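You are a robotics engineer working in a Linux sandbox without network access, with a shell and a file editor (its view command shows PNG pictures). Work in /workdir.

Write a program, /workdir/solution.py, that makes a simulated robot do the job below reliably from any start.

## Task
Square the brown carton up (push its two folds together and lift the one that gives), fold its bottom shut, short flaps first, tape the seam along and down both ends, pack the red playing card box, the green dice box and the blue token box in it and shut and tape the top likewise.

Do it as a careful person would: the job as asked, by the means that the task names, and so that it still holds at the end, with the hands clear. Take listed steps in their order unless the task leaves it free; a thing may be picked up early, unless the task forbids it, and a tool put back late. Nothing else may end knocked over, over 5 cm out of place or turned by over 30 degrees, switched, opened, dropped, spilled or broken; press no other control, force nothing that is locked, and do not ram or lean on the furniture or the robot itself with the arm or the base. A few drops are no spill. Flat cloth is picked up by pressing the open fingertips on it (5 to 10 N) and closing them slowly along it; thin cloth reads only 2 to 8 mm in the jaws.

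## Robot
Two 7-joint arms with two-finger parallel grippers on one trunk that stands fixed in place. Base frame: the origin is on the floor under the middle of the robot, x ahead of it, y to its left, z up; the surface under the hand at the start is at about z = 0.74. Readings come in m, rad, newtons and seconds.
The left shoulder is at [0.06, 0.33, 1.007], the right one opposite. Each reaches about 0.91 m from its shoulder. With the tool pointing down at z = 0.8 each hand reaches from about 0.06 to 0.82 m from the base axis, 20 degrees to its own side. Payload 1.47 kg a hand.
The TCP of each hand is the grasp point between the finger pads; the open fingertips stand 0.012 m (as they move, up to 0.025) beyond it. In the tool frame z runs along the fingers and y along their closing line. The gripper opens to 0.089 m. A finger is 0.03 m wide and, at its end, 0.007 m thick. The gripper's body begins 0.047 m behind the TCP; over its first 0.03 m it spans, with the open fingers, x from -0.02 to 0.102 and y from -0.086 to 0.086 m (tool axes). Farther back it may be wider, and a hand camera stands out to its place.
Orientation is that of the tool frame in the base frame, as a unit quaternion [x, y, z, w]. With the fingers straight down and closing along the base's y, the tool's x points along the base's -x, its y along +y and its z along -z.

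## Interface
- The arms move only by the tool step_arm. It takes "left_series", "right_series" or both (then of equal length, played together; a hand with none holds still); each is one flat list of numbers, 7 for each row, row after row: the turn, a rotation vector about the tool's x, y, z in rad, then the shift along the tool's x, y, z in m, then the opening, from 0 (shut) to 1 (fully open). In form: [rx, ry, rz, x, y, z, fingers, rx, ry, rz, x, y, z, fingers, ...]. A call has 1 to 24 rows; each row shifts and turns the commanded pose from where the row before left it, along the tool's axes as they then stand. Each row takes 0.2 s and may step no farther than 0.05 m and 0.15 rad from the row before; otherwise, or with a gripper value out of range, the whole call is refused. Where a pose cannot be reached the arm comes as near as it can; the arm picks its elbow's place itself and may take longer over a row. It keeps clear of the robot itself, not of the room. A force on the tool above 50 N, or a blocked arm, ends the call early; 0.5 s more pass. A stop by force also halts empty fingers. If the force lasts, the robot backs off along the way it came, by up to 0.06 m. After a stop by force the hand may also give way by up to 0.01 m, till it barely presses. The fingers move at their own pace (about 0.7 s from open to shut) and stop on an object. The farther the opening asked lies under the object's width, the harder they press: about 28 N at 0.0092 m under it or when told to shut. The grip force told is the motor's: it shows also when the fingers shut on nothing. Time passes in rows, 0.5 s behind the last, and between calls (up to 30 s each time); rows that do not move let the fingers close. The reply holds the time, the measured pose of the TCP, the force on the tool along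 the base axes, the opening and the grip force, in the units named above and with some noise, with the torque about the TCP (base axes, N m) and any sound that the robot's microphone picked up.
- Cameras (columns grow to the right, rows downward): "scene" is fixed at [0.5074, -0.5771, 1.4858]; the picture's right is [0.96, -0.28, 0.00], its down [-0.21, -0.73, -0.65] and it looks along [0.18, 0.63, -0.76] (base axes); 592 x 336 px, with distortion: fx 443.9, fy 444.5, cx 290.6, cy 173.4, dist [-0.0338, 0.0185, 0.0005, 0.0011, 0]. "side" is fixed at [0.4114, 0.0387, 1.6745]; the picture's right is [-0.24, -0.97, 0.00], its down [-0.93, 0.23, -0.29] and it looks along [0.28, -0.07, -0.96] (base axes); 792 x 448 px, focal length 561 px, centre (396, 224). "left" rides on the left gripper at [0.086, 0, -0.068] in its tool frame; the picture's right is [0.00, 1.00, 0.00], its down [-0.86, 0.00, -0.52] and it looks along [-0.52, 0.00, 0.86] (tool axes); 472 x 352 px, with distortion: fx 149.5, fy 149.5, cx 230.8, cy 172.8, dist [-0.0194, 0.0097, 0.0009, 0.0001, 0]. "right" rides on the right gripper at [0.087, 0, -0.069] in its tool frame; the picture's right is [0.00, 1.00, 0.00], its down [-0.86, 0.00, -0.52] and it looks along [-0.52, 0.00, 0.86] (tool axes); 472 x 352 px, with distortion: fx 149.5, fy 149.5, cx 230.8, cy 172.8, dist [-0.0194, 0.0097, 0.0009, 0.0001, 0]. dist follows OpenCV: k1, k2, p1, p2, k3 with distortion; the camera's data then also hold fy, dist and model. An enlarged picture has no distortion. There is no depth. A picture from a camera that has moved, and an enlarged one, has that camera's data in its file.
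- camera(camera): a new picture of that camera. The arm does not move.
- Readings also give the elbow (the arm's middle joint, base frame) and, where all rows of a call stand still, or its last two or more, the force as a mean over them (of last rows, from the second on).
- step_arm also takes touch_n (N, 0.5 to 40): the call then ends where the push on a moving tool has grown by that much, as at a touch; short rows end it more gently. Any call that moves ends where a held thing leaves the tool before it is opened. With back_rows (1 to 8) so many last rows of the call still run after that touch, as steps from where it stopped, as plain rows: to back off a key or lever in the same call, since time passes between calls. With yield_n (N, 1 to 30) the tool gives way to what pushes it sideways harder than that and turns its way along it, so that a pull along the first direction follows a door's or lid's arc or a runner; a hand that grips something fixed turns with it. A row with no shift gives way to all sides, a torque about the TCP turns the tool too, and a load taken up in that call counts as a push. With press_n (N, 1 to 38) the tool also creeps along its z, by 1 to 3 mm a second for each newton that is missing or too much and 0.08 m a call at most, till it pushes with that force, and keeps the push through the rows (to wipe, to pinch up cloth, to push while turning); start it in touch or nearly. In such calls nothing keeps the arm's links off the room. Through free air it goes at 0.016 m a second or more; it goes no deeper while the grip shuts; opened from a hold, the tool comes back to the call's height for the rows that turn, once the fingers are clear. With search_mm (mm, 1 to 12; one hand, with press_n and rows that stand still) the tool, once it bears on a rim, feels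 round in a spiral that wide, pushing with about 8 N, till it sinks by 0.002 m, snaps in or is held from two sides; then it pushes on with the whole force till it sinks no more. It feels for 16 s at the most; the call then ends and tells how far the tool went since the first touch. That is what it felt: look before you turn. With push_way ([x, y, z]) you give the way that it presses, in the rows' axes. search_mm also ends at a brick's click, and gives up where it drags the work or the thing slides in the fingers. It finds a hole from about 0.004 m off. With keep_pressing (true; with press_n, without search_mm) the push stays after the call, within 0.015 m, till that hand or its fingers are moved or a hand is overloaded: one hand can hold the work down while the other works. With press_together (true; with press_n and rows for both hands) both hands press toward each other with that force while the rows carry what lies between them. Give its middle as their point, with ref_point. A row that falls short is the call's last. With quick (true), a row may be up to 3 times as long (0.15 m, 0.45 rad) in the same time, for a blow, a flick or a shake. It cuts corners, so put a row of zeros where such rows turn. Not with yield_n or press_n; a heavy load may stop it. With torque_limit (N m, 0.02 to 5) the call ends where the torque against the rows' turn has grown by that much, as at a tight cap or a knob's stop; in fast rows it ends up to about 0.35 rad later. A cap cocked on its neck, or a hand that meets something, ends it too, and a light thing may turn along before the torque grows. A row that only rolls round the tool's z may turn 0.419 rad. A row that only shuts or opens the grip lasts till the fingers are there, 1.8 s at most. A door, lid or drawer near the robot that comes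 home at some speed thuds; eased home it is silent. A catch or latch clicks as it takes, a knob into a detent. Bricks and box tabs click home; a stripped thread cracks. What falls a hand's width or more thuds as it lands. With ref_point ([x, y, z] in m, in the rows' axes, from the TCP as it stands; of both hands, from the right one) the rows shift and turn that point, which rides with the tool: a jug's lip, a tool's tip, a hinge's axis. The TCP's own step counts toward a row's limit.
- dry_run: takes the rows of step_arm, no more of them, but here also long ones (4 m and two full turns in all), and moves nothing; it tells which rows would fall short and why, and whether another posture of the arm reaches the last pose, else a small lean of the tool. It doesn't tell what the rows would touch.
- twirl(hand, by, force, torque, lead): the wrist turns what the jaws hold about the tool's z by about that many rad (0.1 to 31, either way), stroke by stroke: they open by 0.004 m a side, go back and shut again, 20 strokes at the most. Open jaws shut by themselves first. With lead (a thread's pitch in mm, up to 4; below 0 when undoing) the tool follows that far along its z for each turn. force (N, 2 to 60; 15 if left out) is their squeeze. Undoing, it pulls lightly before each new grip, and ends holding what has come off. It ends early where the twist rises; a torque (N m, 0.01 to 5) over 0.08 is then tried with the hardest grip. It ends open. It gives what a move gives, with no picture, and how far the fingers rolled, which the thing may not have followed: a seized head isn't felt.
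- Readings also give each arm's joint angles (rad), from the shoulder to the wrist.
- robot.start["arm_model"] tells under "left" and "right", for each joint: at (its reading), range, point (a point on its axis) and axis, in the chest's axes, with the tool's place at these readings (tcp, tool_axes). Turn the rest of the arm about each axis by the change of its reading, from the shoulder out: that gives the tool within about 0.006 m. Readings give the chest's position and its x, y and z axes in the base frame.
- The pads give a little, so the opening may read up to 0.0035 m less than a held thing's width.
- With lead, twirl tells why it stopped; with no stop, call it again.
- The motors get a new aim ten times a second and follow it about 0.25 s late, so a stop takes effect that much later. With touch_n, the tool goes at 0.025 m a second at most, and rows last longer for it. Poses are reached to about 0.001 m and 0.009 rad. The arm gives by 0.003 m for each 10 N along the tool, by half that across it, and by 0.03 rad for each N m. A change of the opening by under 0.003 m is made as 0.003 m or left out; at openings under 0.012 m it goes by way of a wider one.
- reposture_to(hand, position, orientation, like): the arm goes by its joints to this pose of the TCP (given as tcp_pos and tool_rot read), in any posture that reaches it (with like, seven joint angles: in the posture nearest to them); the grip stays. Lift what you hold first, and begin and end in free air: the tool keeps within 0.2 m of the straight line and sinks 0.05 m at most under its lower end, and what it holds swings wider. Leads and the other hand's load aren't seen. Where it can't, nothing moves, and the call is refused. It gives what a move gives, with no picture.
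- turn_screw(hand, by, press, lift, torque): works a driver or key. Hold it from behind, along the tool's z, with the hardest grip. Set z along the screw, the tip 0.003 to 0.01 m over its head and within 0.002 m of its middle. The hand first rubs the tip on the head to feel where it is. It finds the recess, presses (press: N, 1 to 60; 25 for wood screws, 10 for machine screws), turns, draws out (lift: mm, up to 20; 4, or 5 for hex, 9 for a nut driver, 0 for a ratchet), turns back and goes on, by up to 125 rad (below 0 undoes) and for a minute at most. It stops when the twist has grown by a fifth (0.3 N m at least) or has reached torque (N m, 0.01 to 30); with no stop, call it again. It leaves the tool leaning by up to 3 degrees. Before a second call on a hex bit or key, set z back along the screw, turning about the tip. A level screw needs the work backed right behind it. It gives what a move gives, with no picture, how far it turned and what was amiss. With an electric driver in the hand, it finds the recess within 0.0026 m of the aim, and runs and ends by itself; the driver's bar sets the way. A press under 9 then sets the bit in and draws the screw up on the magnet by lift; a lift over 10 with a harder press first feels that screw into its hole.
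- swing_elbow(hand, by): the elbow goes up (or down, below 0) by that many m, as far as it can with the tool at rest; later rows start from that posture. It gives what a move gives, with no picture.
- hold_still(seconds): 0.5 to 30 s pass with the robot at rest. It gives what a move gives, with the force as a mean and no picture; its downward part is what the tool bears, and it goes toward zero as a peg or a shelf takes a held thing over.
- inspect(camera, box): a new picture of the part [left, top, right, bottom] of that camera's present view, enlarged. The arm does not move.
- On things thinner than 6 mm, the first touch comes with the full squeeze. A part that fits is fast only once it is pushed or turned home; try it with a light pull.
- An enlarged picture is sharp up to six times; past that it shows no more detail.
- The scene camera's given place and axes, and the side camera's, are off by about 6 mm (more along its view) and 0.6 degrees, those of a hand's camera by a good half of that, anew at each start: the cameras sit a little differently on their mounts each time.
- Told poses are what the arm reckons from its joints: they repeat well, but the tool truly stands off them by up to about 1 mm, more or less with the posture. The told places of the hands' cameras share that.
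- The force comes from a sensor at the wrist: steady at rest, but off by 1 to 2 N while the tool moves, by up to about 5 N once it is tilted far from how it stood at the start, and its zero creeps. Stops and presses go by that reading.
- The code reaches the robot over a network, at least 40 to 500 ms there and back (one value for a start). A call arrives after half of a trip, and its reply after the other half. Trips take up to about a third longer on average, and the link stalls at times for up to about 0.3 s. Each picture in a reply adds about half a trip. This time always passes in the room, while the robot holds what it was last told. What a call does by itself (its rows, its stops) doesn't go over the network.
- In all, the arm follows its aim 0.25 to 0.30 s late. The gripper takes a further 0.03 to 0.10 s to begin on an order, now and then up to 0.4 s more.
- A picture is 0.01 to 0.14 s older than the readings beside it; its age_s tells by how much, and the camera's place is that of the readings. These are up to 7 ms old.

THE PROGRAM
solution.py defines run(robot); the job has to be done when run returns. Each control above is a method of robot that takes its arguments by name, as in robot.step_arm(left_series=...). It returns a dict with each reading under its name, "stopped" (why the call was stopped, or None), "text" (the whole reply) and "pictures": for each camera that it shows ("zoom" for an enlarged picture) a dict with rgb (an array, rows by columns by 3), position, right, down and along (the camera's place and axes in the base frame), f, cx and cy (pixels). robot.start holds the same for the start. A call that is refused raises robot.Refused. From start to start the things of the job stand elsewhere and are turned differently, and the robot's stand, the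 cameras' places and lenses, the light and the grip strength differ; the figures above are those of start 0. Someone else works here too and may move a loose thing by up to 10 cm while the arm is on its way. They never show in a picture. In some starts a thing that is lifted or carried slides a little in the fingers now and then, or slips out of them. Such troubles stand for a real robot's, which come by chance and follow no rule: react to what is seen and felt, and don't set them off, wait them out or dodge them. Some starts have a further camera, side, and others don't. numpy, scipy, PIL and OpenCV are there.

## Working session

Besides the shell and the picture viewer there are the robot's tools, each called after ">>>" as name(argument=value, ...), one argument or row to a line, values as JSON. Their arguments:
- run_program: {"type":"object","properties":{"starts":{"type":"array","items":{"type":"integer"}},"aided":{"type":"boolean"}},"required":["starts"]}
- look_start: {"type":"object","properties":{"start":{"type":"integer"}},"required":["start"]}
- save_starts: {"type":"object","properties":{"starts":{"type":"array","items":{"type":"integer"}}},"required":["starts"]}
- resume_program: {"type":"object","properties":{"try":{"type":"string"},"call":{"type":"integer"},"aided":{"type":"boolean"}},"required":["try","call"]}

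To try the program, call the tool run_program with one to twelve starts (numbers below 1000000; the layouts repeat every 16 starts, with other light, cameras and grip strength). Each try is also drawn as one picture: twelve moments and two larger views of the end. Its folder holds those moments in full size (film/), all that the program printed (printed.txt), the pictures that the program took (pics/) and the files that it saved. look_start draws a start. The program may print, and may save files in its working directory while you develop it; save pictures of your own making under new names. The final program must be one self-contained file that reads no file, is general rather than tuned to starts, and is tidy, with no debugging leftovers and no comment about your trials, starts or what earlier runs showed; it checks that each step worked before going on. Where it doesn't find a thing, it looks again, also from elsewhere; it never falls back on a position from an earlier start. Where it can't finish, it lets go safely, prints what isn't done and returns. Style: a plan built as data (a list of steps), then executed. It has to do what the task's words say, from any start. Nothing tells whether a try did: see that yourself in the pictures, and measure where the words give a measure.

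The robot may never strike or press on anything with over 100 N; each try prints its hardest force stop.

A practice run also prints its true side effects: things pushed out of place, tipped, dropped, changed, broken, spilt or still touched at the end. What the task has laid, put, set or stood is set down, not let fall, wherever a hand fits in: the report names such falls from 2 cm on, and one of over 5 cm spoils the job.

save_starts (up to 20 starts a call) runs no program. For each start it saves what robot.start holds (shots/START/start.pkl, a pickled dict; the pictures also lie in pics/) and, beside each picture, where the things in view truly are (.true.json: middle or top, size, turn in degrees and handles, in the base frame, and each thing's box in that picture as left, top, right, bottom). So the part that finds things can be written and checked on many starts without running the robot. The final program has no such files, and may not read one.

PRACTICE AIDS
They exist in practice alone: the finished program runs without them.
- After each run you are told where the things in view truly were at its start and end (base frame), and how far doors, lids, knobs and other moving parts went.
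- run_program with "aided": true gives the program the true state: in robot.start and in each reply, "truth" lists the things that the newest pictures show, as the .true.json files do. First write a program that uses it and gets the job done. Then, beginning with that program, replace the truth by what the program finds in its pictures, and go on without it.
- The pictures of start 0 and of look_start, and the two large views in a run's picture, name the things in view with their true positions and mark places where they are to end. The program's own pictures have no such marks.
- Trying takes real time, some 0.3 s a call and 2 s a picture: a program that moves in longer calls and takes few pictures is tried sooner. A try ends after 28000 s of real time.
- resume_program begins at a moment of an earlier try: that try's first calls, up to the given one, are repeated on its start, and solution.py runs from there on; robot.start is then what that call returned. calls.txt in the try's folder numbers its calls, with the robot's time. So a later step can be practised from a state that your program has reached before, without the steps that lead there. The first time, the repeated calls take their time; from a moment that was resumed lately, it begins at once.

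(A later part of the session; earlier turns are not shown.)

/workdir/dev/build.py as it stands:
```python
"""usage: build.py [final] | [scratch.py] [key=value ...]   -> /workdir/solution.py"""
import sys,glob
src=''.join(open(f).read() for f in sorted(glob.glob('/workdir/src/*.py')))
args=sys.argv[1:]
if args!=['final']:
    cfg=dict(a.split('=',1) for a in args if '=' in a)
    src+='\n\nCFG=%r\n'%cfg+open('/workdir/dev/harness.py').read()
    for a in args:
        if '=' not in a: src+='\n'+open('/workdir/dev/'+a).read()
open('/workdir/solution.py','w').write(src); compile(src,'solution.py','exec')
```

```bash
cd /workdir; ls; ls dev; wc -l src/*; cd dev; python build.py final; cmp ../solution.py solution_094.py && echo same
```

```text
dev
m.png
m1.png
m2.png
m_scene0.png
m_scene1.png
m_side0.png
m_side1.png
m_side2.png
m_side3.png
pics
runs
shots
solution.py
src
start0
__pycache__
all.sh
brief.py
build.py
cal.pkl
e1.py
e2.py
e3.py
e4.py
e5.py
e6.py
e7.py
ed.py
fake.py
flats.py
gunheld.py
gunmap.py
harness.py
held.py
idx.py
kin.py
layouts.pkl
layouts.py
lib.py
mont.py
mount_078_start90.pkl
mount_086_start93.pkl
mount_095_start104.pkl
mount_095_start106.pkl
mounts.py
off.py
pics.py
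plot.py
seams.py
seeks.py
sights.py
sk.py
solution_066.py
solution_070.py
solution_074.py
solution_075.py
solution_078.py
solution_086.py
solution_094.py
src_065_ok
src_066_ok
src_070
src_074
src_075
src_078
src_085
src_086
src_094
src_ctx10_start
src_ctx13_start
src_ctx7_start
src_ctx8_start
src_ctx9_start
st
strip.py
t2.py
t3.py
t4.py
t5.py
t_b.py
t_col.py
t_conf.py
t_edge.py
t_edge2.py
t_edge3.py
t_flip.py
t_gsup.py
t_gw.py
t_j7.py
t_m.py
t_red.py
t_s2.py
t_show.py
t_slide.py
t_tape.py
trace.py
truth.py
vis.py
wayplot.py
why.py
x_a.py
x_carry.py
x_drop.py
x_fall.py
x_fall2.py
x_lost.py
x_roll.py
x_rollpics.py
x_set.py
x_slid.py
x_slide.py
x_sq.py
x_survey.py
   291 src/a_base.py
   157 src/b_shapes.py
   231 src/c_sight.py
    93 src/d_survey.py
   210 src/e_rig.py
   189 src/f_paths.py
   265 src/g_bench.py
    90 src/h_room.py
   109 src/i_flat.py
   118 src/j_fold.py
   293 src/k_tape.py
   191 src/l_pack.py
    91 src/z_plan.py
  2328 total
same
```

```bash
cd /workdir; cat src/k_tape.py
```

```text
# ---------------------------------------------------------------------------- steps: taping

ON_END, ON_LID = END + ROLLER_RADIUS, ROLLER_RADIUS
# The roller's way: along, height, the gun's lean, and which way the surface faces (None round a corner).
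STRIP_START = [(ON_END, -0.065, 5, 90), (ON_END, -0.036, 5, 90), (ON_END, -0.008, 5, 90), (ON_END, 0.002, 5, None),
               (0.108, 0.012, 5, None), (0.093, ON_LID + 0.003, 5, None), (0.093, ON_LID, 5, 0), (0.07, ON_LID, 5, 0),
               (0.045, ON_LID, 5, 0)]
STRIP_REST = [(0.02, ON_LID, 10, 0), (-0.005, ON_LID, 12, 0), (-0.03, ON_LID, 18, 0), (-0.055, ON_LID, 28, 0),
              (-0.078, ON_LID, 38, 0), (-0.095, ON_LID, 46, 0), (-0.111, 0.009, 49, None), (-ON_END - 0.004, -0.002, 49, None),
              (-ON_END - 0.004, -0.01, 49, None)]
STRIP_END = [(-ON_END, height, 49, -90) for height in (-0.01, -0.03, -0.05, -0.067)]
ROLLER_FORCE = 6.5


def strip_way(bench):
    return [taping(bench.carton, bench.stance, GUN_HELD, *where) for *where, _ in STRIP_START + STRIP_REST + STRIP_END]


def way_to_carton(bench):
    return gun_way(bench.places["gun"], bench.carton, bench.others("gun"))


def gun_in_hand(bench):
    """How the gun hangs in the fingers. None if they have slid toward the tail of its handle."""
    with suppress(Failure):
        held = bench.in_hand("right", GUN_GRASP, (0.0, 0.03, 0.06, 0.09))
        ahead, aside, _ = abs(GUN_GRASP.rot @ (held.pos - GUN_HELD.pos))
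        if ahead < 0.02 and aside < 0.008:
            return held
    bench.rig.lost.add("gun")
    return None


def seize_gun(bench, name, pose, *widths):
    rig = bench.rig
    rig.settle("right")
    if rig.move(step=0.01, touch=10, right=pose):
        raise Failure(f"the hand meets something above the {TITLES[name]}")
    rig.seize("right", name, 0.0)
    if not min(widths) - 0.004 < rig.width("right") < max(widths) + 0.004:
        rig.holding["right"] = None
        raise Failure(f"it is not the {TITLES[name]} that is between the fingers")


def hang_gun(bench):
    """Lifts the fallen gun by the tail of its handle, which pivots in the fingers till the gun hangs."""
    rig, arm, side = bench.rig, bench.rig.arms["right"], -1 if bench.rests["gun"] == TIPPED else 1
    cramped = hand_room(on_tail(bench.places["gun"], side, 0, 0), bench.others("gun")) < 0.015

    def lifting(angle, grip=0.0):
        return on_tail(bench.places["gun"], side, angle, cramped * side * 30 * cos(angle), grip)

    bench.step_aside("right")
    rig.approach(right=[arm.lifted(on_tail(bench.places["gun"], side, 35, 0), 0.3), lifting(0), arm.within_reach(lifting(90))])
    if not bench.sight("gun", "right"):
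        raise Failure("the tape gun is not where it was")
    rig.move(right=arm.lifted(lifting(0, 0.5), 0.2))
    seize_gun(bench, "tail", lifting(0, 0.5), HANDLE_WIDTH, HANDLE_DEPTH)
    rig.move(step=0.012, right=[arm.within_reach(lifting(angle)) for angle in range(15, 91, 15)])


def way_on_edge(bench):
    """The hand's way with the roll of the gun on edge to the free room at its home."""
    arm = bench.rig.arms["right"]
    grasp, goal = (on_roll(place, bench.rests["gun"]) for place in (bench.places["gun"], bench.home.shifted(GUN_HANDLE[0])))
    way = subdivided({"right": grasp}, {"right": [grasp, *arm.way_round(grasp, goal)]}, 0.04, 0.24)["right"]
    points = (edge_points(bench.blocks("gun"), 0.02) - grasp.pos) @ grasp.rot
    swept = np.concatenate([points @ pose.rot.T + pose.pos for pose in way])
    lift = 0.08 if clearance(swept + 0.08 * Z, bench.blocks("carton")) > 0.02 else bench.top + 0.03
    return [arm.within_reach(pose.moved(lift * Z)) for pose in way] + [arm.within_reach(goal)]


def fetch_gun(bench):
    """Takes the gun that stands on edge by its roll, which is high above whatever lies around, and carries it to its home."""
    rig, way = bench.rig, way_on_edge(bench)
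    grasp = on_roll(bench.places["gun"], bench.rests["gun"]).opened(1.0)
    rig.approach(right=[rig.arms["right"].lifted(grasp, FREE_AIR), grasp, *way])
    rig.move(right=way[0].opened(1.0))
    seize_gun(bench, "roll", grasp, ROLL_WIDTH)
    rig.move(step=0.012, turn=0.08, right=way[:-1])


def stand_gun(bench):
    *_, above, standing = way_on_edge(bench)
    bench.rig.move(step=0.012, turn=0.08, right=above)
    bench.rig.lower("right", standing, 1.0, 0.03)
    bench.rig.move(step=0.012, right=above.opened(1.0))


def raise_tail(bench):
    """Rolls the gun that stands on edge forward: from its tail onto its nose, or from there till it hangs."""
    rig, arm, rest = bench.rig, bench.rig.arms["right"], bench.rests["gun"]

    def cost(tilt):
        way = tail_way(arm, bench.places["gun"], rest, tilt)
        return (strain(rig, [{"right": pose} for pose in way]) + (tilt / 30) ** 2
                + lacking([hand_room(pose, bench.others("gun")) for pose in way], 0.03, 0.005))

    before, grasp, *rising = tail_way(arm, bench.places["gun"], rest, min(range(-45, 46, 15), key=cost))
    rig.approach(right=[arm.lifted(before, FREE_AIR), before, grasp, *rising])
    rig.move(step=0.02, right=before)
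    seize_gun(bench, "tail", grasp, HANDLE_DEPTH if rest == TAIL_DOWN else HANDLE_WIDTH)
    rig.move(step=0.012, turn=0.08, right=rising)
    if rest == TAIL_DOWN:
        rig.release("right", grasp.grip)


def lay_gun(bench):
    """Sets the nose of the hanging gun down at its home, and lowers the handle so that the gun lies on its right side."""
    rig, arm = bench.rig, bench.rig.arms["right"]
    laying = [on_tail(bench.home.shifted(-0.06), 1, angle, 46) for angle in range(90, 0, -15)]
    passing = np.linspace(rig.aim["right"].pos, laying[0].pos) * (1, 1, 0) + (TABLE + 0.08) * Z
    height = 0.37 if clearance(passing, bench.blocks("carton")) > 0.12 else 0.33 + bench.top
    rig.rise(height, ["right"], step=0.015)
    ways = [subdivided(rig.aim, {"right": arm.way_round(rig.aim["right"], arm.lifted(laying[0], height), laps)}, 0.06, 0.24)
            for laps in (0, -1, 1)]  # the wrist may be wound up either way
    way = min((way["right"] for way in ways), key=lambda way: arm.effort(rig.joints("right"), way, (-30, 90), ()))
    rig.move(step=0.02, turn=0.08, right=[*way, laying[0].moved(0.04 * Z)])
    rig.move(step=0.004, touch=2, right=laying[0])
    slack = rig.aim["right"].pos - laying[0].pos
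    rig.move(step=0.008, right=[pose.moved(slack) for pose in laying])
    rig.move(step=0.004, touch=12, right=on_tail(bench.home, 1, 3, 46))  # the nose slides home
    rig.lower("right", on_tail(bench.home, 1, 0, 46), 0.55)
    rig.move(step=0.02, right=on_gun(bench.home, 0.14))
    bench.places["gun"], bench.rests["gun"] = bench.home, FLAT


def recover_gun(bench):
    """Checks that the gun lies at its home, and brings it there if it does not."""
    rig, arm, home = bench.rig, bench.rig.arms["right"], bench.home
    for _ in range(5):
        if rig.holding["right"]:
            (stand_gun if rig.holding["right"] == "roll" else lay_gun)(bench)
        if bench.rests["gun"] in EDGE_SLOPES or not bench.sight("gun", "right"):
            bench.seek(["gun"])
        place, rest = bench.places["gun"], bench.rests["gun"]
        if rest == FLAT and place.is_near(home, 0.035, 20):
            return
        if rest not in EDGE_SLOPES:
            hang_gun(bench)
        elif place.is_near(home.shifted(GUN_HANDLE[0]), 0.1, 40) or arm.stretch(on_roll(place, rest)) > FULL_STRETCH - 0.015:
            raise_tail(bench)
        else:
            fetch_gun(bench)
    raise Failure("the tape gun does not lie at its home")


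def take_gun(bench):
    rig = bench.rig
    if rig.holding["right"] == "gun":
        return
    if "gun" in rig.lost:
        recover_gun(bench)
    rig.rise(FREE_AIR, ["right"])
    place = bench.places["gun"]
    onward = way_to_carton(bench) + ([] if bench.attempt % 2 else strip_way(bench))
    rig.approach(right=[on_gun(place, 0.28), on_gun(place), *onward])
    rig.move(right=on_gun(place, 0.14))
    if not bench.sight("gun", "right"):
        bench.seek(["gun"])
        raise Failure("the tape gun is not where it was")
    if "gun" not in rig.lost:
        bench.home = bench.places["gun"]
    rig.move(right=on_gun(bench.places["gun"], 0.07))
    bench.confirm("gun", ["right"])
    seize_gun(bench, "gun", on_gun(bench.places["gun"]), HANDLE_WIDTH)
    rig.shift("right", 0.06 * Z, step=0.006)
    rig.move(right=way_to_carton(bench))


def lay_strip(bench):
    """With the left hand holding the flaps down, rolls one strip up the right end, along the seam and down the left end."""
    take_gun(bench)
    rig, stance = bench.rig, bench.stance
    ready = way_to_carton(bench)[-1]
    rig.rise(ready.pos[2] - TABLE, ["right"])
    rig.approach((-5, 65), right=[ready, *strip_way(bench)])
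    place = bench.view_carton(["left"])
    held, push = gun_in_hand(bench), ROLLER_FORCE
    if not held:
        return_gun(bench)
        raise Failure("the tape gun has slid in the fingers")

    def gun(*where):
        return taping(place, stance, held, *where)

    def left(hold, grip, gap):
        return on_lid(place, stance, *hold, grip, gap)

    def roll_along(way):
        nonlocal push
        for *where, facing in way:
            if facing is None:
                rig.move(step=0.007, right=gun(*where))
                push = ROLLER_FORCE
                continue
            for _ in range(4):
                rig.move(step=0.007, turn=0.06, rest=2, right=gun(*where, facing, push))
                missing = ROLLER_FORCE - rig.force("right") @ (Z * cos(facing) + place.along * sin(facing))
                push += np.clip(0.8 * missing, -5, 5)
                if missing < 2:
                    break
            else:
                raise Failure("the roller does not bear on the carton")

    rig.approach((25, 85), left=[left(SEAM_HOLD, 0.75, 0.12), left(SEAM_HOLD, 0, 0), left(SIDE_HOLD, 0, 0)])
    bench.confirm("carton", ["left"])
    rig.move(rest=2, left=left(SEAM_HOLD, 0.75, 0.05))
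    rig.tare("left")
    rig.move(step=0.005, left=[left(SEAM_HOLD, grip, gap) for grip, gap in ((0.65, 0.02), (0.5, 0), (0.3, -0.003))])
    rig.bear(lambda gap: {"left": left(SEAM_HOLD, 0.2, gap)}, -0.009, 17, -0.02)
    rig.move(rest=2, right=[gun(ON_END + 0.035, -0.04, 5), gun(ON_END + 0.015, -0.062, 5)])
    rig.tare("right")
    rig.sounds.clear()
    roll_along(STRIP_START)
    if "rip" not in rig.sounds:
        raise Failure("the tape has not taken hold")
    bench.doubts, bench.angles[:] = [bench.state], 90
    rig.move(step=0.02, rest=2, left=[left(SEAM_HOLD, 0.3, 0.025), left(SIDE_HOLD, 0.0, 0.025), left(SIDE_HOLD, 0.0, 0.008)])
    rig.tare("left")
    rig.bear(lambda gap: {"left": left(SIDE_HOLD, 0.0, gap)}, -0.009, 21, -0.022)
    roll_along(STRIP_REST)
    rig.tare("right")
    roll_along(STRIP_END)
    for lean in (43, 39, 35, 31):  # till the blade has cut the tape
        if [sound for sound in rig.sounds if sound in ("rip", "snap")][-1:] == ["rip"]:
            rig.move(step=0.005, turn=0.05, rest=2, right=gun(*STRIP_END[-1][:2], lean, -90, push))
    rig.move(step=0.006, right=gun(-ON_END - 0.02, -0.066, 35))
    rig.move(left=[left(SIDE_HOLD, 0.0, 0.02), left(SIDE_HOLD, 0.0, 0.04).moved(0.03 * place.across)])
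    rig.move(step=0.025, right=[gun(-ON_END - 0.02, 0.06, 25), gun(0.0, 0.06, 10), ready.moved((bench.top - 0.02) * Z), ready])
    bench.view_carton(["left"])
    if not bench.taped:
        raise Failure("the flaps have sprung open")


def tape(bench):
    """Lays a strip. If the gun is lost once the tape holds, the look at the seam will tell whether it needs another."""
    if bench.rig.holding["right"] or not bench.taped:
        lay_strip(bench)


def carry_gun_home(bench):
    """Takes the gun back the way it came and lays it down. One that has slid hangs lower and reaches farther ahead."""
    rig, home = bench.rig, bench.home
    bench.places["gun"] = home
    sag = 0.0 if gun_in_hand(bench) else 0.1
    way = [pose.moved(sag * Z) for pose in way_to_carton(bench)]
    way = way[np.argmax([np.sum(pose.rot * rig.aim["right"].rot) for pose in way])::-1]
    rig.rise(way[0].pos[2] - TABLE, ["right"])
    rig.approach(right=way + [on_gun(home)])
    rig.move(right=way)
    rig.settle("right")
    rig.lost.discard("gun")
    held = gun_in_hand(bench)
    laid = carrying(held, home.at(), home.axes) if held else on_gun(home.shifted(-0.05), grip=0.0)
    rig.move(step=0.005, touch=12, right=laid.moved(0.01 * Z))  # a drooping nose touches first
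    rig.lower("right", laid, GUN_GRASP.grip)
    rig.move(step=0.02, right=on_gun(home, 0.14))


def return_gun(bench):
    rig = bench.rig
    if rig.holding["right"] == "gun":
        carry_gun_home(bench)
    recover_gun(bench)
    rig.rise(FREE_AIR, ["right"])
    rig.approach(right=[beside(bench.carton, FREE_AIR)["right"]])


def seam_is_taped(bench):
    """Compares the colour on the seam with the board's beside it, along the lid and down both ends."""
    run, across = np.meshgrid(np.linspace(-0.135, 0.135, 55), (-0.017, 0.017, -0.031, 0.031))
    height = MIDDLE[bench.stance] + LID - np.maximum(abs(run) - END, 0)
    points = bench.carton.world(np.dstack([np.clip(run, -END, END), across, height])).reshape(-1, 3)
    covered = False
    for hand in HANDS:
        view = bench.rig.picture(hand, points, 0.02)
        tones = view.tones_at(points).reshape(*run.shape, 3) * EDGE_WEIGHTS
        seen = view.shows(points, bench.blocks("carton")).reshape(run.shape).all(0)
        covered |= seen & (np.linalg.norm(tones[:2] - tones[2:], axis=-1).mean(0) > 0.11)
    return bench.taped and all(part.mean() > 0.5 for part in (covered[:5], covered[9:28], covered[28:-9], covered[-5:]))


def look_over(bench):
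    """Looks at the seam from both ends, and lays another strip if a part of it is bare."""
    empty_hands(bench)
    bench.view_carton()
    if not seam_is_taped(bench):
        lay_strip(bench)
        return_gun(bench)
        raise Failure("a part of the seam was bare")
```

```bash
cd /workdir; cat src/a_base.py src/b_shapes.py
```

```text
"""Square a flat carton, tape its bottom, pack three boxes and tape its top.

The job is the list PLAN at the end of this file. Everything is found with the two hand
cameras just before it is touched, and every step checks its own result.
Lengths are in metres, angles in degrees unless they are joint angles.
"""
import itertools
import re
from contextlib import suppress
from functools import cached_property, lru_cache, partial
from operator import attrgetter, itemgetter
from typing import NamedTuple

import cv2
import numpy as np
from scipy.ndimage import uniform_filter
from scipy.optimize import least_squares
from scipy.spatial.transform import Rotation

X, Y, Z = np.eye(3)
HANDS = ("left", "right")
SIDE = {"left": -1, "right": 1}  # the end of the carton, along its length, that each hand works at
TABLE = 0.74
FREE_AIR = 0.34  # from this height over the table on, a hand may swing freely,
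GUN_HANG = 0.15  # and this much higher with the tape gun
FULL_OPENING = 0.0888
FULL_STRETCH = 0.63
LINK_RADIUS = 0.046


class Failure(Exception):
    """A step did not work."""


# ---------------------------------------------------------------------------- geometry

def unit(v):
    return np.asarray(v, float) / np.linalg.norm(v)


def cos(degrees):
    return np.cos(np.radians(degrees))


def sin(degrees):
    return np.sin(np.radians(degrees))


def heading(yaw):
    return np.array([cos(yaw), sin(yaw), 0.0])


def yaw_of(v):
    return np.degrees(np.arctan2(v[1], v[0]))


def wrap(angle, period=360.0):
    return (angle + period / 2) % period - period / 2


def lacking(value, needed, unit_of_cost):
    """The cost of values that fall short of what is needed."""
    return np.sum((np.maximum(needed - np.asarray(value), 0) / unit_of_cost) ** 2)


def turn_vector(rot):
    return Rotation.from_matrix(rot).as_rotvec()


def turn_matrix(vector):
    return Rotation.from_rotvec(vector).as_matrix()


def tool_axes(z, x):
    """The tool's orientation with its fingers along z and its camera side toward x."""
    z = unit(z)
    x = unit(x - z * (x @ z))
    return np.column_stack([x, np.cross(z, x), z])


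def leaning(toward, tilt, camera=None):
    """Fingers down, the wrist tilted toward a level direction; the camera on that side unless given."""
    return tool_axes(-Z * cos(tilt) - toward * sin(tilt), toward if camera is None else camera)


class Pose(NamedTuple):
    """An aim for one hand: the TCP, the tool's axes and the opening from 0 to 1."""
    pos: np.ndarray
    rot: np.ndarray
    grip: float

    def moved(self, shift):
        return self._replace(pos=self.pos + shift)

    def opened(self, grip):
        return self._replace(grip=grip)


class Place(NamedTuple):
    """Where a thing stands on the table."""
    x: float
    y: float
    yaw: float

    @property
    def along(self):
        return heading(self.yaw)

    @property
    def across(self):
        return heading(self.yaw + 90)

    @property
    def axes(self):
        return np.column_stack([self.along, self.across, Z])

    def at(self, along=0.0, across=0.0, height=0.0):
        return np.array([self.x, self.y, TABLE + height]) + along * self.along + across * self.across

    def world(self, points):
        return np.asarray(points, float) @ self.axes.T + self.at()

    def local(self, points):
        return (np.asarray(points, float) - self.at()) @ self.axes

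    def shifted(self, along=0.0, across=0.0, turn=0.0):
        return Place(*self.at(along, across)[:2], self.yaw + turn)

    def toward(self, other, share):
        return Place(*(np.array(self) + share * np.array([other.x - self.x, other.y - self.y, wrap(other.yaw - self.yaw)])))

    def distance(self, other):
        return np.hypot(self.x - other.x, self.y - other.y)

    def is_near(self, other, distance, turn):
        return self.distance(other) < distance and abs(wrap(other.yaw - self.yaw)) < turn


def subdivided(starts, ways, step, turn):
    """For each hand, the poses from its start through its way, in short rows that keep the hands in time."""
    paths = {hand: [starts[hand]] for hand in ways}
    for goals in zip(*ways.values()):
        legs = [(path, path[-1], goal.pos - path[-1].pos, turn_vector(path[-1].rot.T @ goal.rot), goal.grip)
                for path, goal in zip(paths.values(), goals)]
        count = int(np.ceil(max(max(np.linalg.norm(shift) / step, np.linalg.norm(twist) / turn, 1.0)
                                for _, _, shift, twist, _ in legs) - 1e-6))
        for path, start, shift, twist, grip in legs:
            path += [Pose(start.pos + shift * share, start.rot @ turn_matrix(twist * share), grip)
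                     for share in np.arange(1, count + 1) / count]
    return {hand: path[1:] for hand, path in paths.items()}


def tip_length(grip):
    """How far the fingertips stand beyond the TCP."""
    return 0.0245 - 0.0122 * grip ** 2


def touching(point, normal, rot, grip, gap=0.0):
    """The pose in which the fingertips meet a surface at a point, or stand off it by a gap."""
    corners = np.array([(x, side * (grip * FULL_OPENING / 2 + y), tip_length(grip) - back)
                        for x in (-0.015, 0.015) for side in (-1, 1)
                        for y, back in ((0.0, 0.0), (0.006, 0.0), (0.0125, 0.009))]) @ rot.T
    height = corners @ normal
    weight = np.exp((height.min() - height) / 0.002)
    contact = weight @ corners / weight.sum()
    return Pose(point - contact + normal * (contact @ normal - height.min() + gap), rot, grip)


# ---------------------------------------------------------------------------- the arms

EASY_ANGLES = np.array([(-2.5, -1.7, -2.5, 0.25, -1.8, -0.6, -2.8), (2.5, 1.7, 2.5, 2.85, 1.8, 2.7, 2.8)])


class Arm:
    """Kinematics of one arm, used to choose its posture and to tell what it can reach."""

    def __init__(self, hand, model, chest):
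        self.hand = hand
        self.rest = np.array(model["at"])
        self.limits = np.array(model["range"])
        self.points = np.array(model["point"]) + chest
        self.axes = np.array([unit(axis) for axis in model["axis"]])
        self.tcp = np.array(model["tcp"]) + chest
        self.rot = Rotation.from_matrix(np.array(model["tool_axes"]).T).as_matrix()
        self.shoulder = self.points[1]

    def forward(self, joints):
        """The TCP, the tool's axes, and a point on each joint's axis with its direction."""
        turns = turn_matrix(self.axes * (joints - self.rest)[:, None])
        rot, shift, points, axes = np.eye(3), np.zeros(3), [], []
        for point, axis, turn in zip(self.points, self.axes, turns):
            points.append(rot @ point + shift)
            axes.append(rot @ axis)
            shift = shift + rot @ (point - turn @ point)
            rot = rot @ turn
        return rot @ self.tcp + shift, rot @ self.rot, np.array(points), np.array(axes)

    def links(self, joints):
        """The middles of balls of LINK_RADIUS that enclose the elbow, the forearm and the wrist."""
        _, rot, points, axes = self.forward(joints)
        return np.array([points[3], points[6], points[6] - 0.1 * rot[:, 2],
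                         *(points[5] + SIDE[self.hand] * (aside * axes[5] - back * axes[4]) for back, aside in (
                             (0.28, 0), (0.22, 0), (0.16, 0), (0.1, -0.02), (0.05, -0.04), (0, -0.04), (0, 0), (0, 0.04)))])

    def swivel(self, joints):
        """How far the elbow is swung outward from straight up."""
        points = self.forward(joints)[2]
        line = unit(points[4] - self.shoulder)
        up = unit(Z - line * line[2])
        elbow = points[3] - self.shoulder
        return np.degrees(np.arctan2(SIDE[self.hand] * elbow @ np.cross(line, up), elbow @ up))

    def stretch(self, pose):
        """How far the wrist is from the shoulder in a pose."""
        line = (pose.pos - self.shoulder) @ pose.rot
        return np.hypot(np.hypot(line[0], line[1]) - 0.076, line[2] - 0.247)

    def twist(self, pose):
        """How far the camera is turned outward from straight ahead of the arm; the wrist can do from -180 to 160."""
        return wrap(SIDE[self.hand] * (yaw_of(pose.pos - self.shoulder) - yaw_of(np.cross(Z, pose.rot[:, 1]))) + 12) - 12

    def way_round(self, start, goal, laps=0):
        """Poses from one with the fingers downward to another, turning the way round that the wrist allows."""
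        turn = np.radians(wrap(yaw_of(goal.pos - self.shoulder) - yaw_of(start.pos - self.shoulder)) + 360 * laps
                          - SIDE[self.hand] * (self.twist(goal) - self.twist(start))) * Z
        lean = turn_vector((turn_matrix(turn) @ start.rot).T @ goal.rot)
        return [self.within_reach(Pose(start.pos + share * (goal.pos - start.pos),
                                       turn_matrix(share * turn) @ start.rot @ turn_matrix(share * lean), goal.grip))
                for share in (0.2, 0.4, 0.6, 0.8)] + [goal]

    def within_reach(self, pose):
        """The pose, drawn level toward the shoulder as far as need be."""
        for _ in range(40):
            if self.stretch(pose) < FULL_STRETCH - 0.015:
                break
            pose = pose.moved(0.01 * unit((self.shoulder - pose.pos) * (1, 1, 0)))
        return pose

    def lifted(self, pose, height):
        """The pose at no less than a height over the table, and within reach."""
        return self.within_reach(pose.moved(max(TABLE + height - pose.pos[2], 0) * Z))

    def postures(self, pose, swivel):
        """The sets of joint angles that give a pose with the elbow swung out by an angle."""
        bearing = np.radians(yaw_of(pose.pos - 0.247 * pose.rot[:, 2] - self.shoulder))
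        side, found = SIDE[self.hand], []
        for wrist in (1.0, -1.0):
            joints = np.array([bearing + 0.8 * side, -0.3, -0.8 * side, 2.0, 0.0, wrist, 0.0])
            left_over = self.forward(joints)[1].T @ pose.rot
            joints[6] = np.arctan2(left_over[1, 0] - left_over[0, 1], left_over[0, 0] + left_over[1, 1])
            joints = self.solve(joints, pose, swivel)
            if joints is not None:
                twin = np.r_[joints[:3] * (1, -1, 1) + (np.pi, 0, np.pi), joints[3:]]
                found += [each for each in wrap(np.array([joints, twin]), 2 * np.pi) if self.room(each).min() > 0.02]
        return found

    def solve(self, joints, pose, swivel=None):
        """The nearest joint angles for a pose, within their limits unless a swivel is asked for; None if there are none."""
        for _ in range(40):
            pos, rot, points, axes = self.forward(joints)
            error = np.r_[pose.pos - pos, 0.3 * turn_vector(pose.rot @ rot.T)]
            jacobian = np.vstack([np.cross(axes, pos - points).T, 0.3 * axes.T])
            if swivel is not None:
                swung = self.swivel(joints)
                error = np.r_[error, 0.1 * np.radians(swivel - swung)]
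                swing = [np.radians(self.swivel(joints + 1e-4 * joint) - swung) * 1e3 for joint in np.eye(7)[:4]]
                jacobian = np.vstack([jacobian, swing + [0.0] * 3])
            if np.linalg.norm(error) < 5e-4:
                return joints
            change = jacobian.T @ np.linalg.solve(jacobian @ jacobian.T + 1e-4 * np.eye(len(error)), error)
            joints = joints + change * min(1.0, 0.3 / np.abs(change).max())
            if swivel is None:
                joints = np.clip(joints, *self.limits.T)
        return None

    def room(self, joints):
        return np.minimum(joints - self.limits[:, 0], self.limits[:, 1] - joints)

    def effort(self, joints, path, elbow, obstacles):
        """The cost of a path from a posture: for joints that near their stops or race, an elbow astray, and near misses."""
        track = [joints]
        for pose in path:
            track.append(self.solve(track[-1], pose))
            if track[-1] is None:
                return np.inf
        swivels = [self.swivel(each) for each in track]
        links = np.concatenate([self.links(each) for each in track])
        return (lacking([np.min(track, 0) - EASY_ANGLES[0], EASY_ANGLES[1] - np.max(track, 0)], 0, 0.12)
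                + lacking([min(swivels) - elbow[0], elbow[1] - max(swivels)], 0, 12)
                + lacking(0.5, np.abs(np.diff(track, axis=0)).max(), 0.2)
                + lacking(clearance(links, obstacles) - LINK_RADIUS, 0.03, 0.006))


# ---------------------------------------------------------------------------- the things

BOARD = 0.0035                    # the carton: its board's thickness,
LENGTH, WIDTH = 0.2, 0.14         # its inside,
LONG_HINGE, SHORT_HINGE = 0.0455, 0.041  # the flaps' hinges above its middle,
FLAP = 0.071                      # and the flaps' length
END, FLANK = LENGTH / 2 + BOARD, WIDTH / 2 + BOARD  # its outer faces from its middle
LID = LONG_HINGE + BOARD / 2
MIDDLE = {"lying": FLANK, "on flaps": LONG_HINGE + FLAP, "upright": LID}  # the height of its middle in each stance

BOXES = {"red": (0.058, 0.089, 0.020), "green": (0.052, 0.055, 0.036), "blue": (0.055, 0.070, 0.032)}
# Where across the carton each box goes. They are stacked in the middle, so that the short flaps can dip past them.
SEATS = {"red": 0.0, "green": -0.0395, "blue": 0.032}
TITLES = {"carton": "carton", "gun": "tape gun", "tail": "tape gun's handle", "roll": "tape gun's roll",
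          "red": "red playing card box", "green": "green dice box", "blue": "blue token box"}

GUN_MIDDLE = 0.029                # the gun as it lies, its nose toward +x
GUN_HANDLE = np.array([-0.089, -0.0165, GUN_MIDDLE])
GUN_ROLL = np.array([0.036, 0.010, GUN_MIDDLE])
GUN_ROLLER = np.array([0.1415, -0.0505, GUN_MIDDLE])
ROLLER_RADIUS = 0.012
HANDLE_WIDTH, HANDLE_DEPTH, ROLL_WIDTH = 0.022, 0.033, 0.058

# How a thing rests: as it should, on another side or, if it is the gun, on the rim of its roll and one of its ends.
FLAT, TIPPED, NOSE_DOWN, TAIL_DOWN = range(4)
EDGE_SLOPES = {NOSE_DOWN: 49, TAIL_DOWN: -22}


class Block(NamedTuple):
    """A cuboid. Where rings are given, it shows these circles (radius, height) in place of its edges."""
    centre: np.ndarray
    half: tuple
    axes: np.ndarray = np.eye(3)
    rings: tuple = None

    def placed(self, rot, shift):
        return self._replace(centre=rot @ self.centre + shift, axes=rot @ self.axes)

    def outline(self, spacing):
        """Points on the edges and the edges' directions, in the block's own axes."""
        points, tangents = [], []
        for radius, height in self.rings or ():
            for angle in np.arange(0, 360, np.degrees(spacing / radius)):
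                points.append(radius * heading(angle) + height * Z)
                tangents.append(heading(angle + 90))
        for axis in range(3 if self.rings is None else 0):
            count = int(2 * self.half[axis] / spacing)
            for share, one, other in itertools.product((np.arange(count) + 0.5) / max(count, 1), (-1, 1), (-1, 1)):
                points.append(np.roll([2 * share - 1, one, other], axis) * self.half)
                tangents.append(np.eye(3)[axis])
        return np.reshape(points, (-1, 3)), np.reshape(tangents, (-1, 3))

    def gap(self, points):
        """How far points are outside the block; below zero inside."""
        beyond = np.abs((points - self.centre) @ self.axes) - self.half
        return np.linalg.norm(np.maximum(beyond, 0), axis=-1) + np.minimum(beyond.max(-1), 0)

    def hides(self, points, eye):
        """Which points lie behind or in the block, as seen from an eye."""
        start = (points - self.centre) @ self.axes
        ray = (eye - points) @ self.axes + 1e-9
        half = np.array(self.half) - 0.0004
        near, far = (-half - start) / ray, (half - start) / ray
        return np.maximum(np.minimum(near, far).max(-1), 0) < np.minimum(np.maximum(near, far).min(-1), 1)


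def stood(blocks, place):
    return [block.placed(place.axes, place.at()) for block in blocks]


def carton_blocks(stance, square=90.0, upper=(0, 0, 0, 0), lower=0):
    """The four walls, the upper flaps and the lower ones, each in the order near, right, far, left."""
    slant = WIDTH * heading(square)
    corners = np.array([0 * X, LENGTH * X, LENGTH * X + slant, slant]) - (LENGTH * X + slant) / 2
    walls, flaps = [], {1: [], -1: []}
    for index, (start, end) in enumerate(zip(corners, np.roll(corners, -1, 0))):
        along, half = unit(end - start), np.linalg.norm(end - start) / 2
        out, hinge = np.cross(along, Z), (LONG_HINGE, SHORT_HINGE)[index % 2]
        middle = (start + end + out * BOARD) / 2
        walls.append(Block(middle, (half, BOARD / 2, hinge), np.column_stack([along, out, Z])))
        for way, fold in ((1, upper[index]), (-1, lower)):
            reach = way * Z * cos(fold) - out * sin(fold)
            flaps[way].append(Block(middle + way * hinge * Z + reach * FLAP / 2, (half - 0.003, BOARD / 2, FLAP / 2),
                                    np.column_stack([along, np.cross(along, reach), reach])))
    blocks = walls + flaps[1] + flaps[-1]
    if stance == "lying":
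        return [block.placed(np.column_stack([X, Z, -Y]), (slant[1] / 2 + BOARD) * Z) for block in blocks]
    return [block.placed(np.eye(3), MIDDLE[stance] * Z) for block in blocks]


def tape_blocks(stance):
    return [Block((MIDDLE[stance] + LID - 0.03) * Z, (END + 0.0005, 0.024, 0.0305))]


def box_size(colour, rest):
    return BOXES[colour][::-1] if rest == TIPPED else BOXES[colour]


def box_blocks(size, floor):
    return [Block((floor + size[2] / 2) * Z, tuple(np.array(size) / 2))]


def on_edge(slope):
    """The axes and the origin of the gun as it stands on its roll or roller, the middle of its handle over the origin."""
    nose = X * cos(slope) - Z * sin(slope)
    axes = np.column_stack([nose, np.cross(Y, nose), Y])
    height = max(0.054 - axes[2] @ GUN_ROLL, ROLLER_RADIUS - axes[2] @ GUN_ROLLER)
    return axes, np.r_[-axes[:2] @ GUN_HANDLE, height]


def gun_blocks(rest=FLAT):
    """The handle, the roll and the roller; unless the gun lies on it, also the plate that hides half of the roll."""
    faces = (0.024, -0.024) if rest in EDGE_SLOPES else (0.024,)
    blocks = [Block(GUN_HANDLE, (0.064, 0.0102, 0.013)),
              Block(GUN_ROLL, (0.042, 0.042, 0.024), rings=tuple(itertools.product((0.054, 0.036), faces))),
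              Block(GUN_ROLLER, (0.009, 0.009, 0.025), rings=((ROLLER_RADIUS, 0.025),))]
    plate = Block(np.array([0.031, -0.012, 0.002]), (0.068, 0.032, 0.002), rings=())
    if rest == TIPPED:
        return [block._replace(centre=block.centre * (1, -1, -1) + 2 * GUN_MIDDLE * Z) for block in blocks + [plate]]
    return [block.placed(*on_edge(EDGE_SLOPES[rest])) for block in blocks + [plate]] if rest in EDGE_SLOPES else blocks


def leaflet_blocks():
    """The leaning leaflet behind the work, from the middle of its foot."""
    return [Block(np.array([0.065, 0, 0.13]), (0.01, 0.215, 0.145), turn_matrix(np.radians(23) * Y)),
            Block(np.array([0.14, 0, 0.1]), (0.06, 0.215, 0.1))]


def hand_blocks(pose):
    """The room that a hand takes: its camera, its body, the wrist, and the fingers with their knuckles."""
    spread, tip = pose.grip * FULL_OPENING / 2, tip_length(pose.grip)
    parts = [((0.089, 0, -0.085), (0.014, 0.013, 0.017)), ((0, 0, -0.098), (0.031, 0.05, 0.052)),
             ((-0.045, 0, -0.102), (0.012, 0.03, 0.019)), ((0, 0, -0.22), (0.038, 0.038, 0.07))]
    for side in (-1, 1):
        parts += [((0, side * (spread + 0.0063), tip - 0.025), (0.0158, 0.007, 0.026)),
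                  ((0, side * (spread + 0.014), tip - 0.053), (0.018, 0.016, 0.009)),
                  ((0, side * (spread + 0.019), tip - 0.078), (0.02, 0.025, 0.018))]
    return [Block(np.array(centre), half).placed(pose.rot, pose.pos) for centre, half in parts]


def edge_points(blocks, spacing=0.005):
    return np.concatenate([block.centre + block.outline(spacing)[0] @ block.axes.T for block in blocks])


@lru_cache
def hand_points(grip):
    return edge_points(hand_blocks(Pose(np.zeros(3), np.eye(3), grip)))


def clearance(points, blocks):
    return min((block.gap(points).min() for block in blocks), default=1.0)


def hand_room(pose, blocks):
    return clearance(hand_points(round(pose.grip, 2)) @ pose.rot.T + pose.pos, blocks)
```

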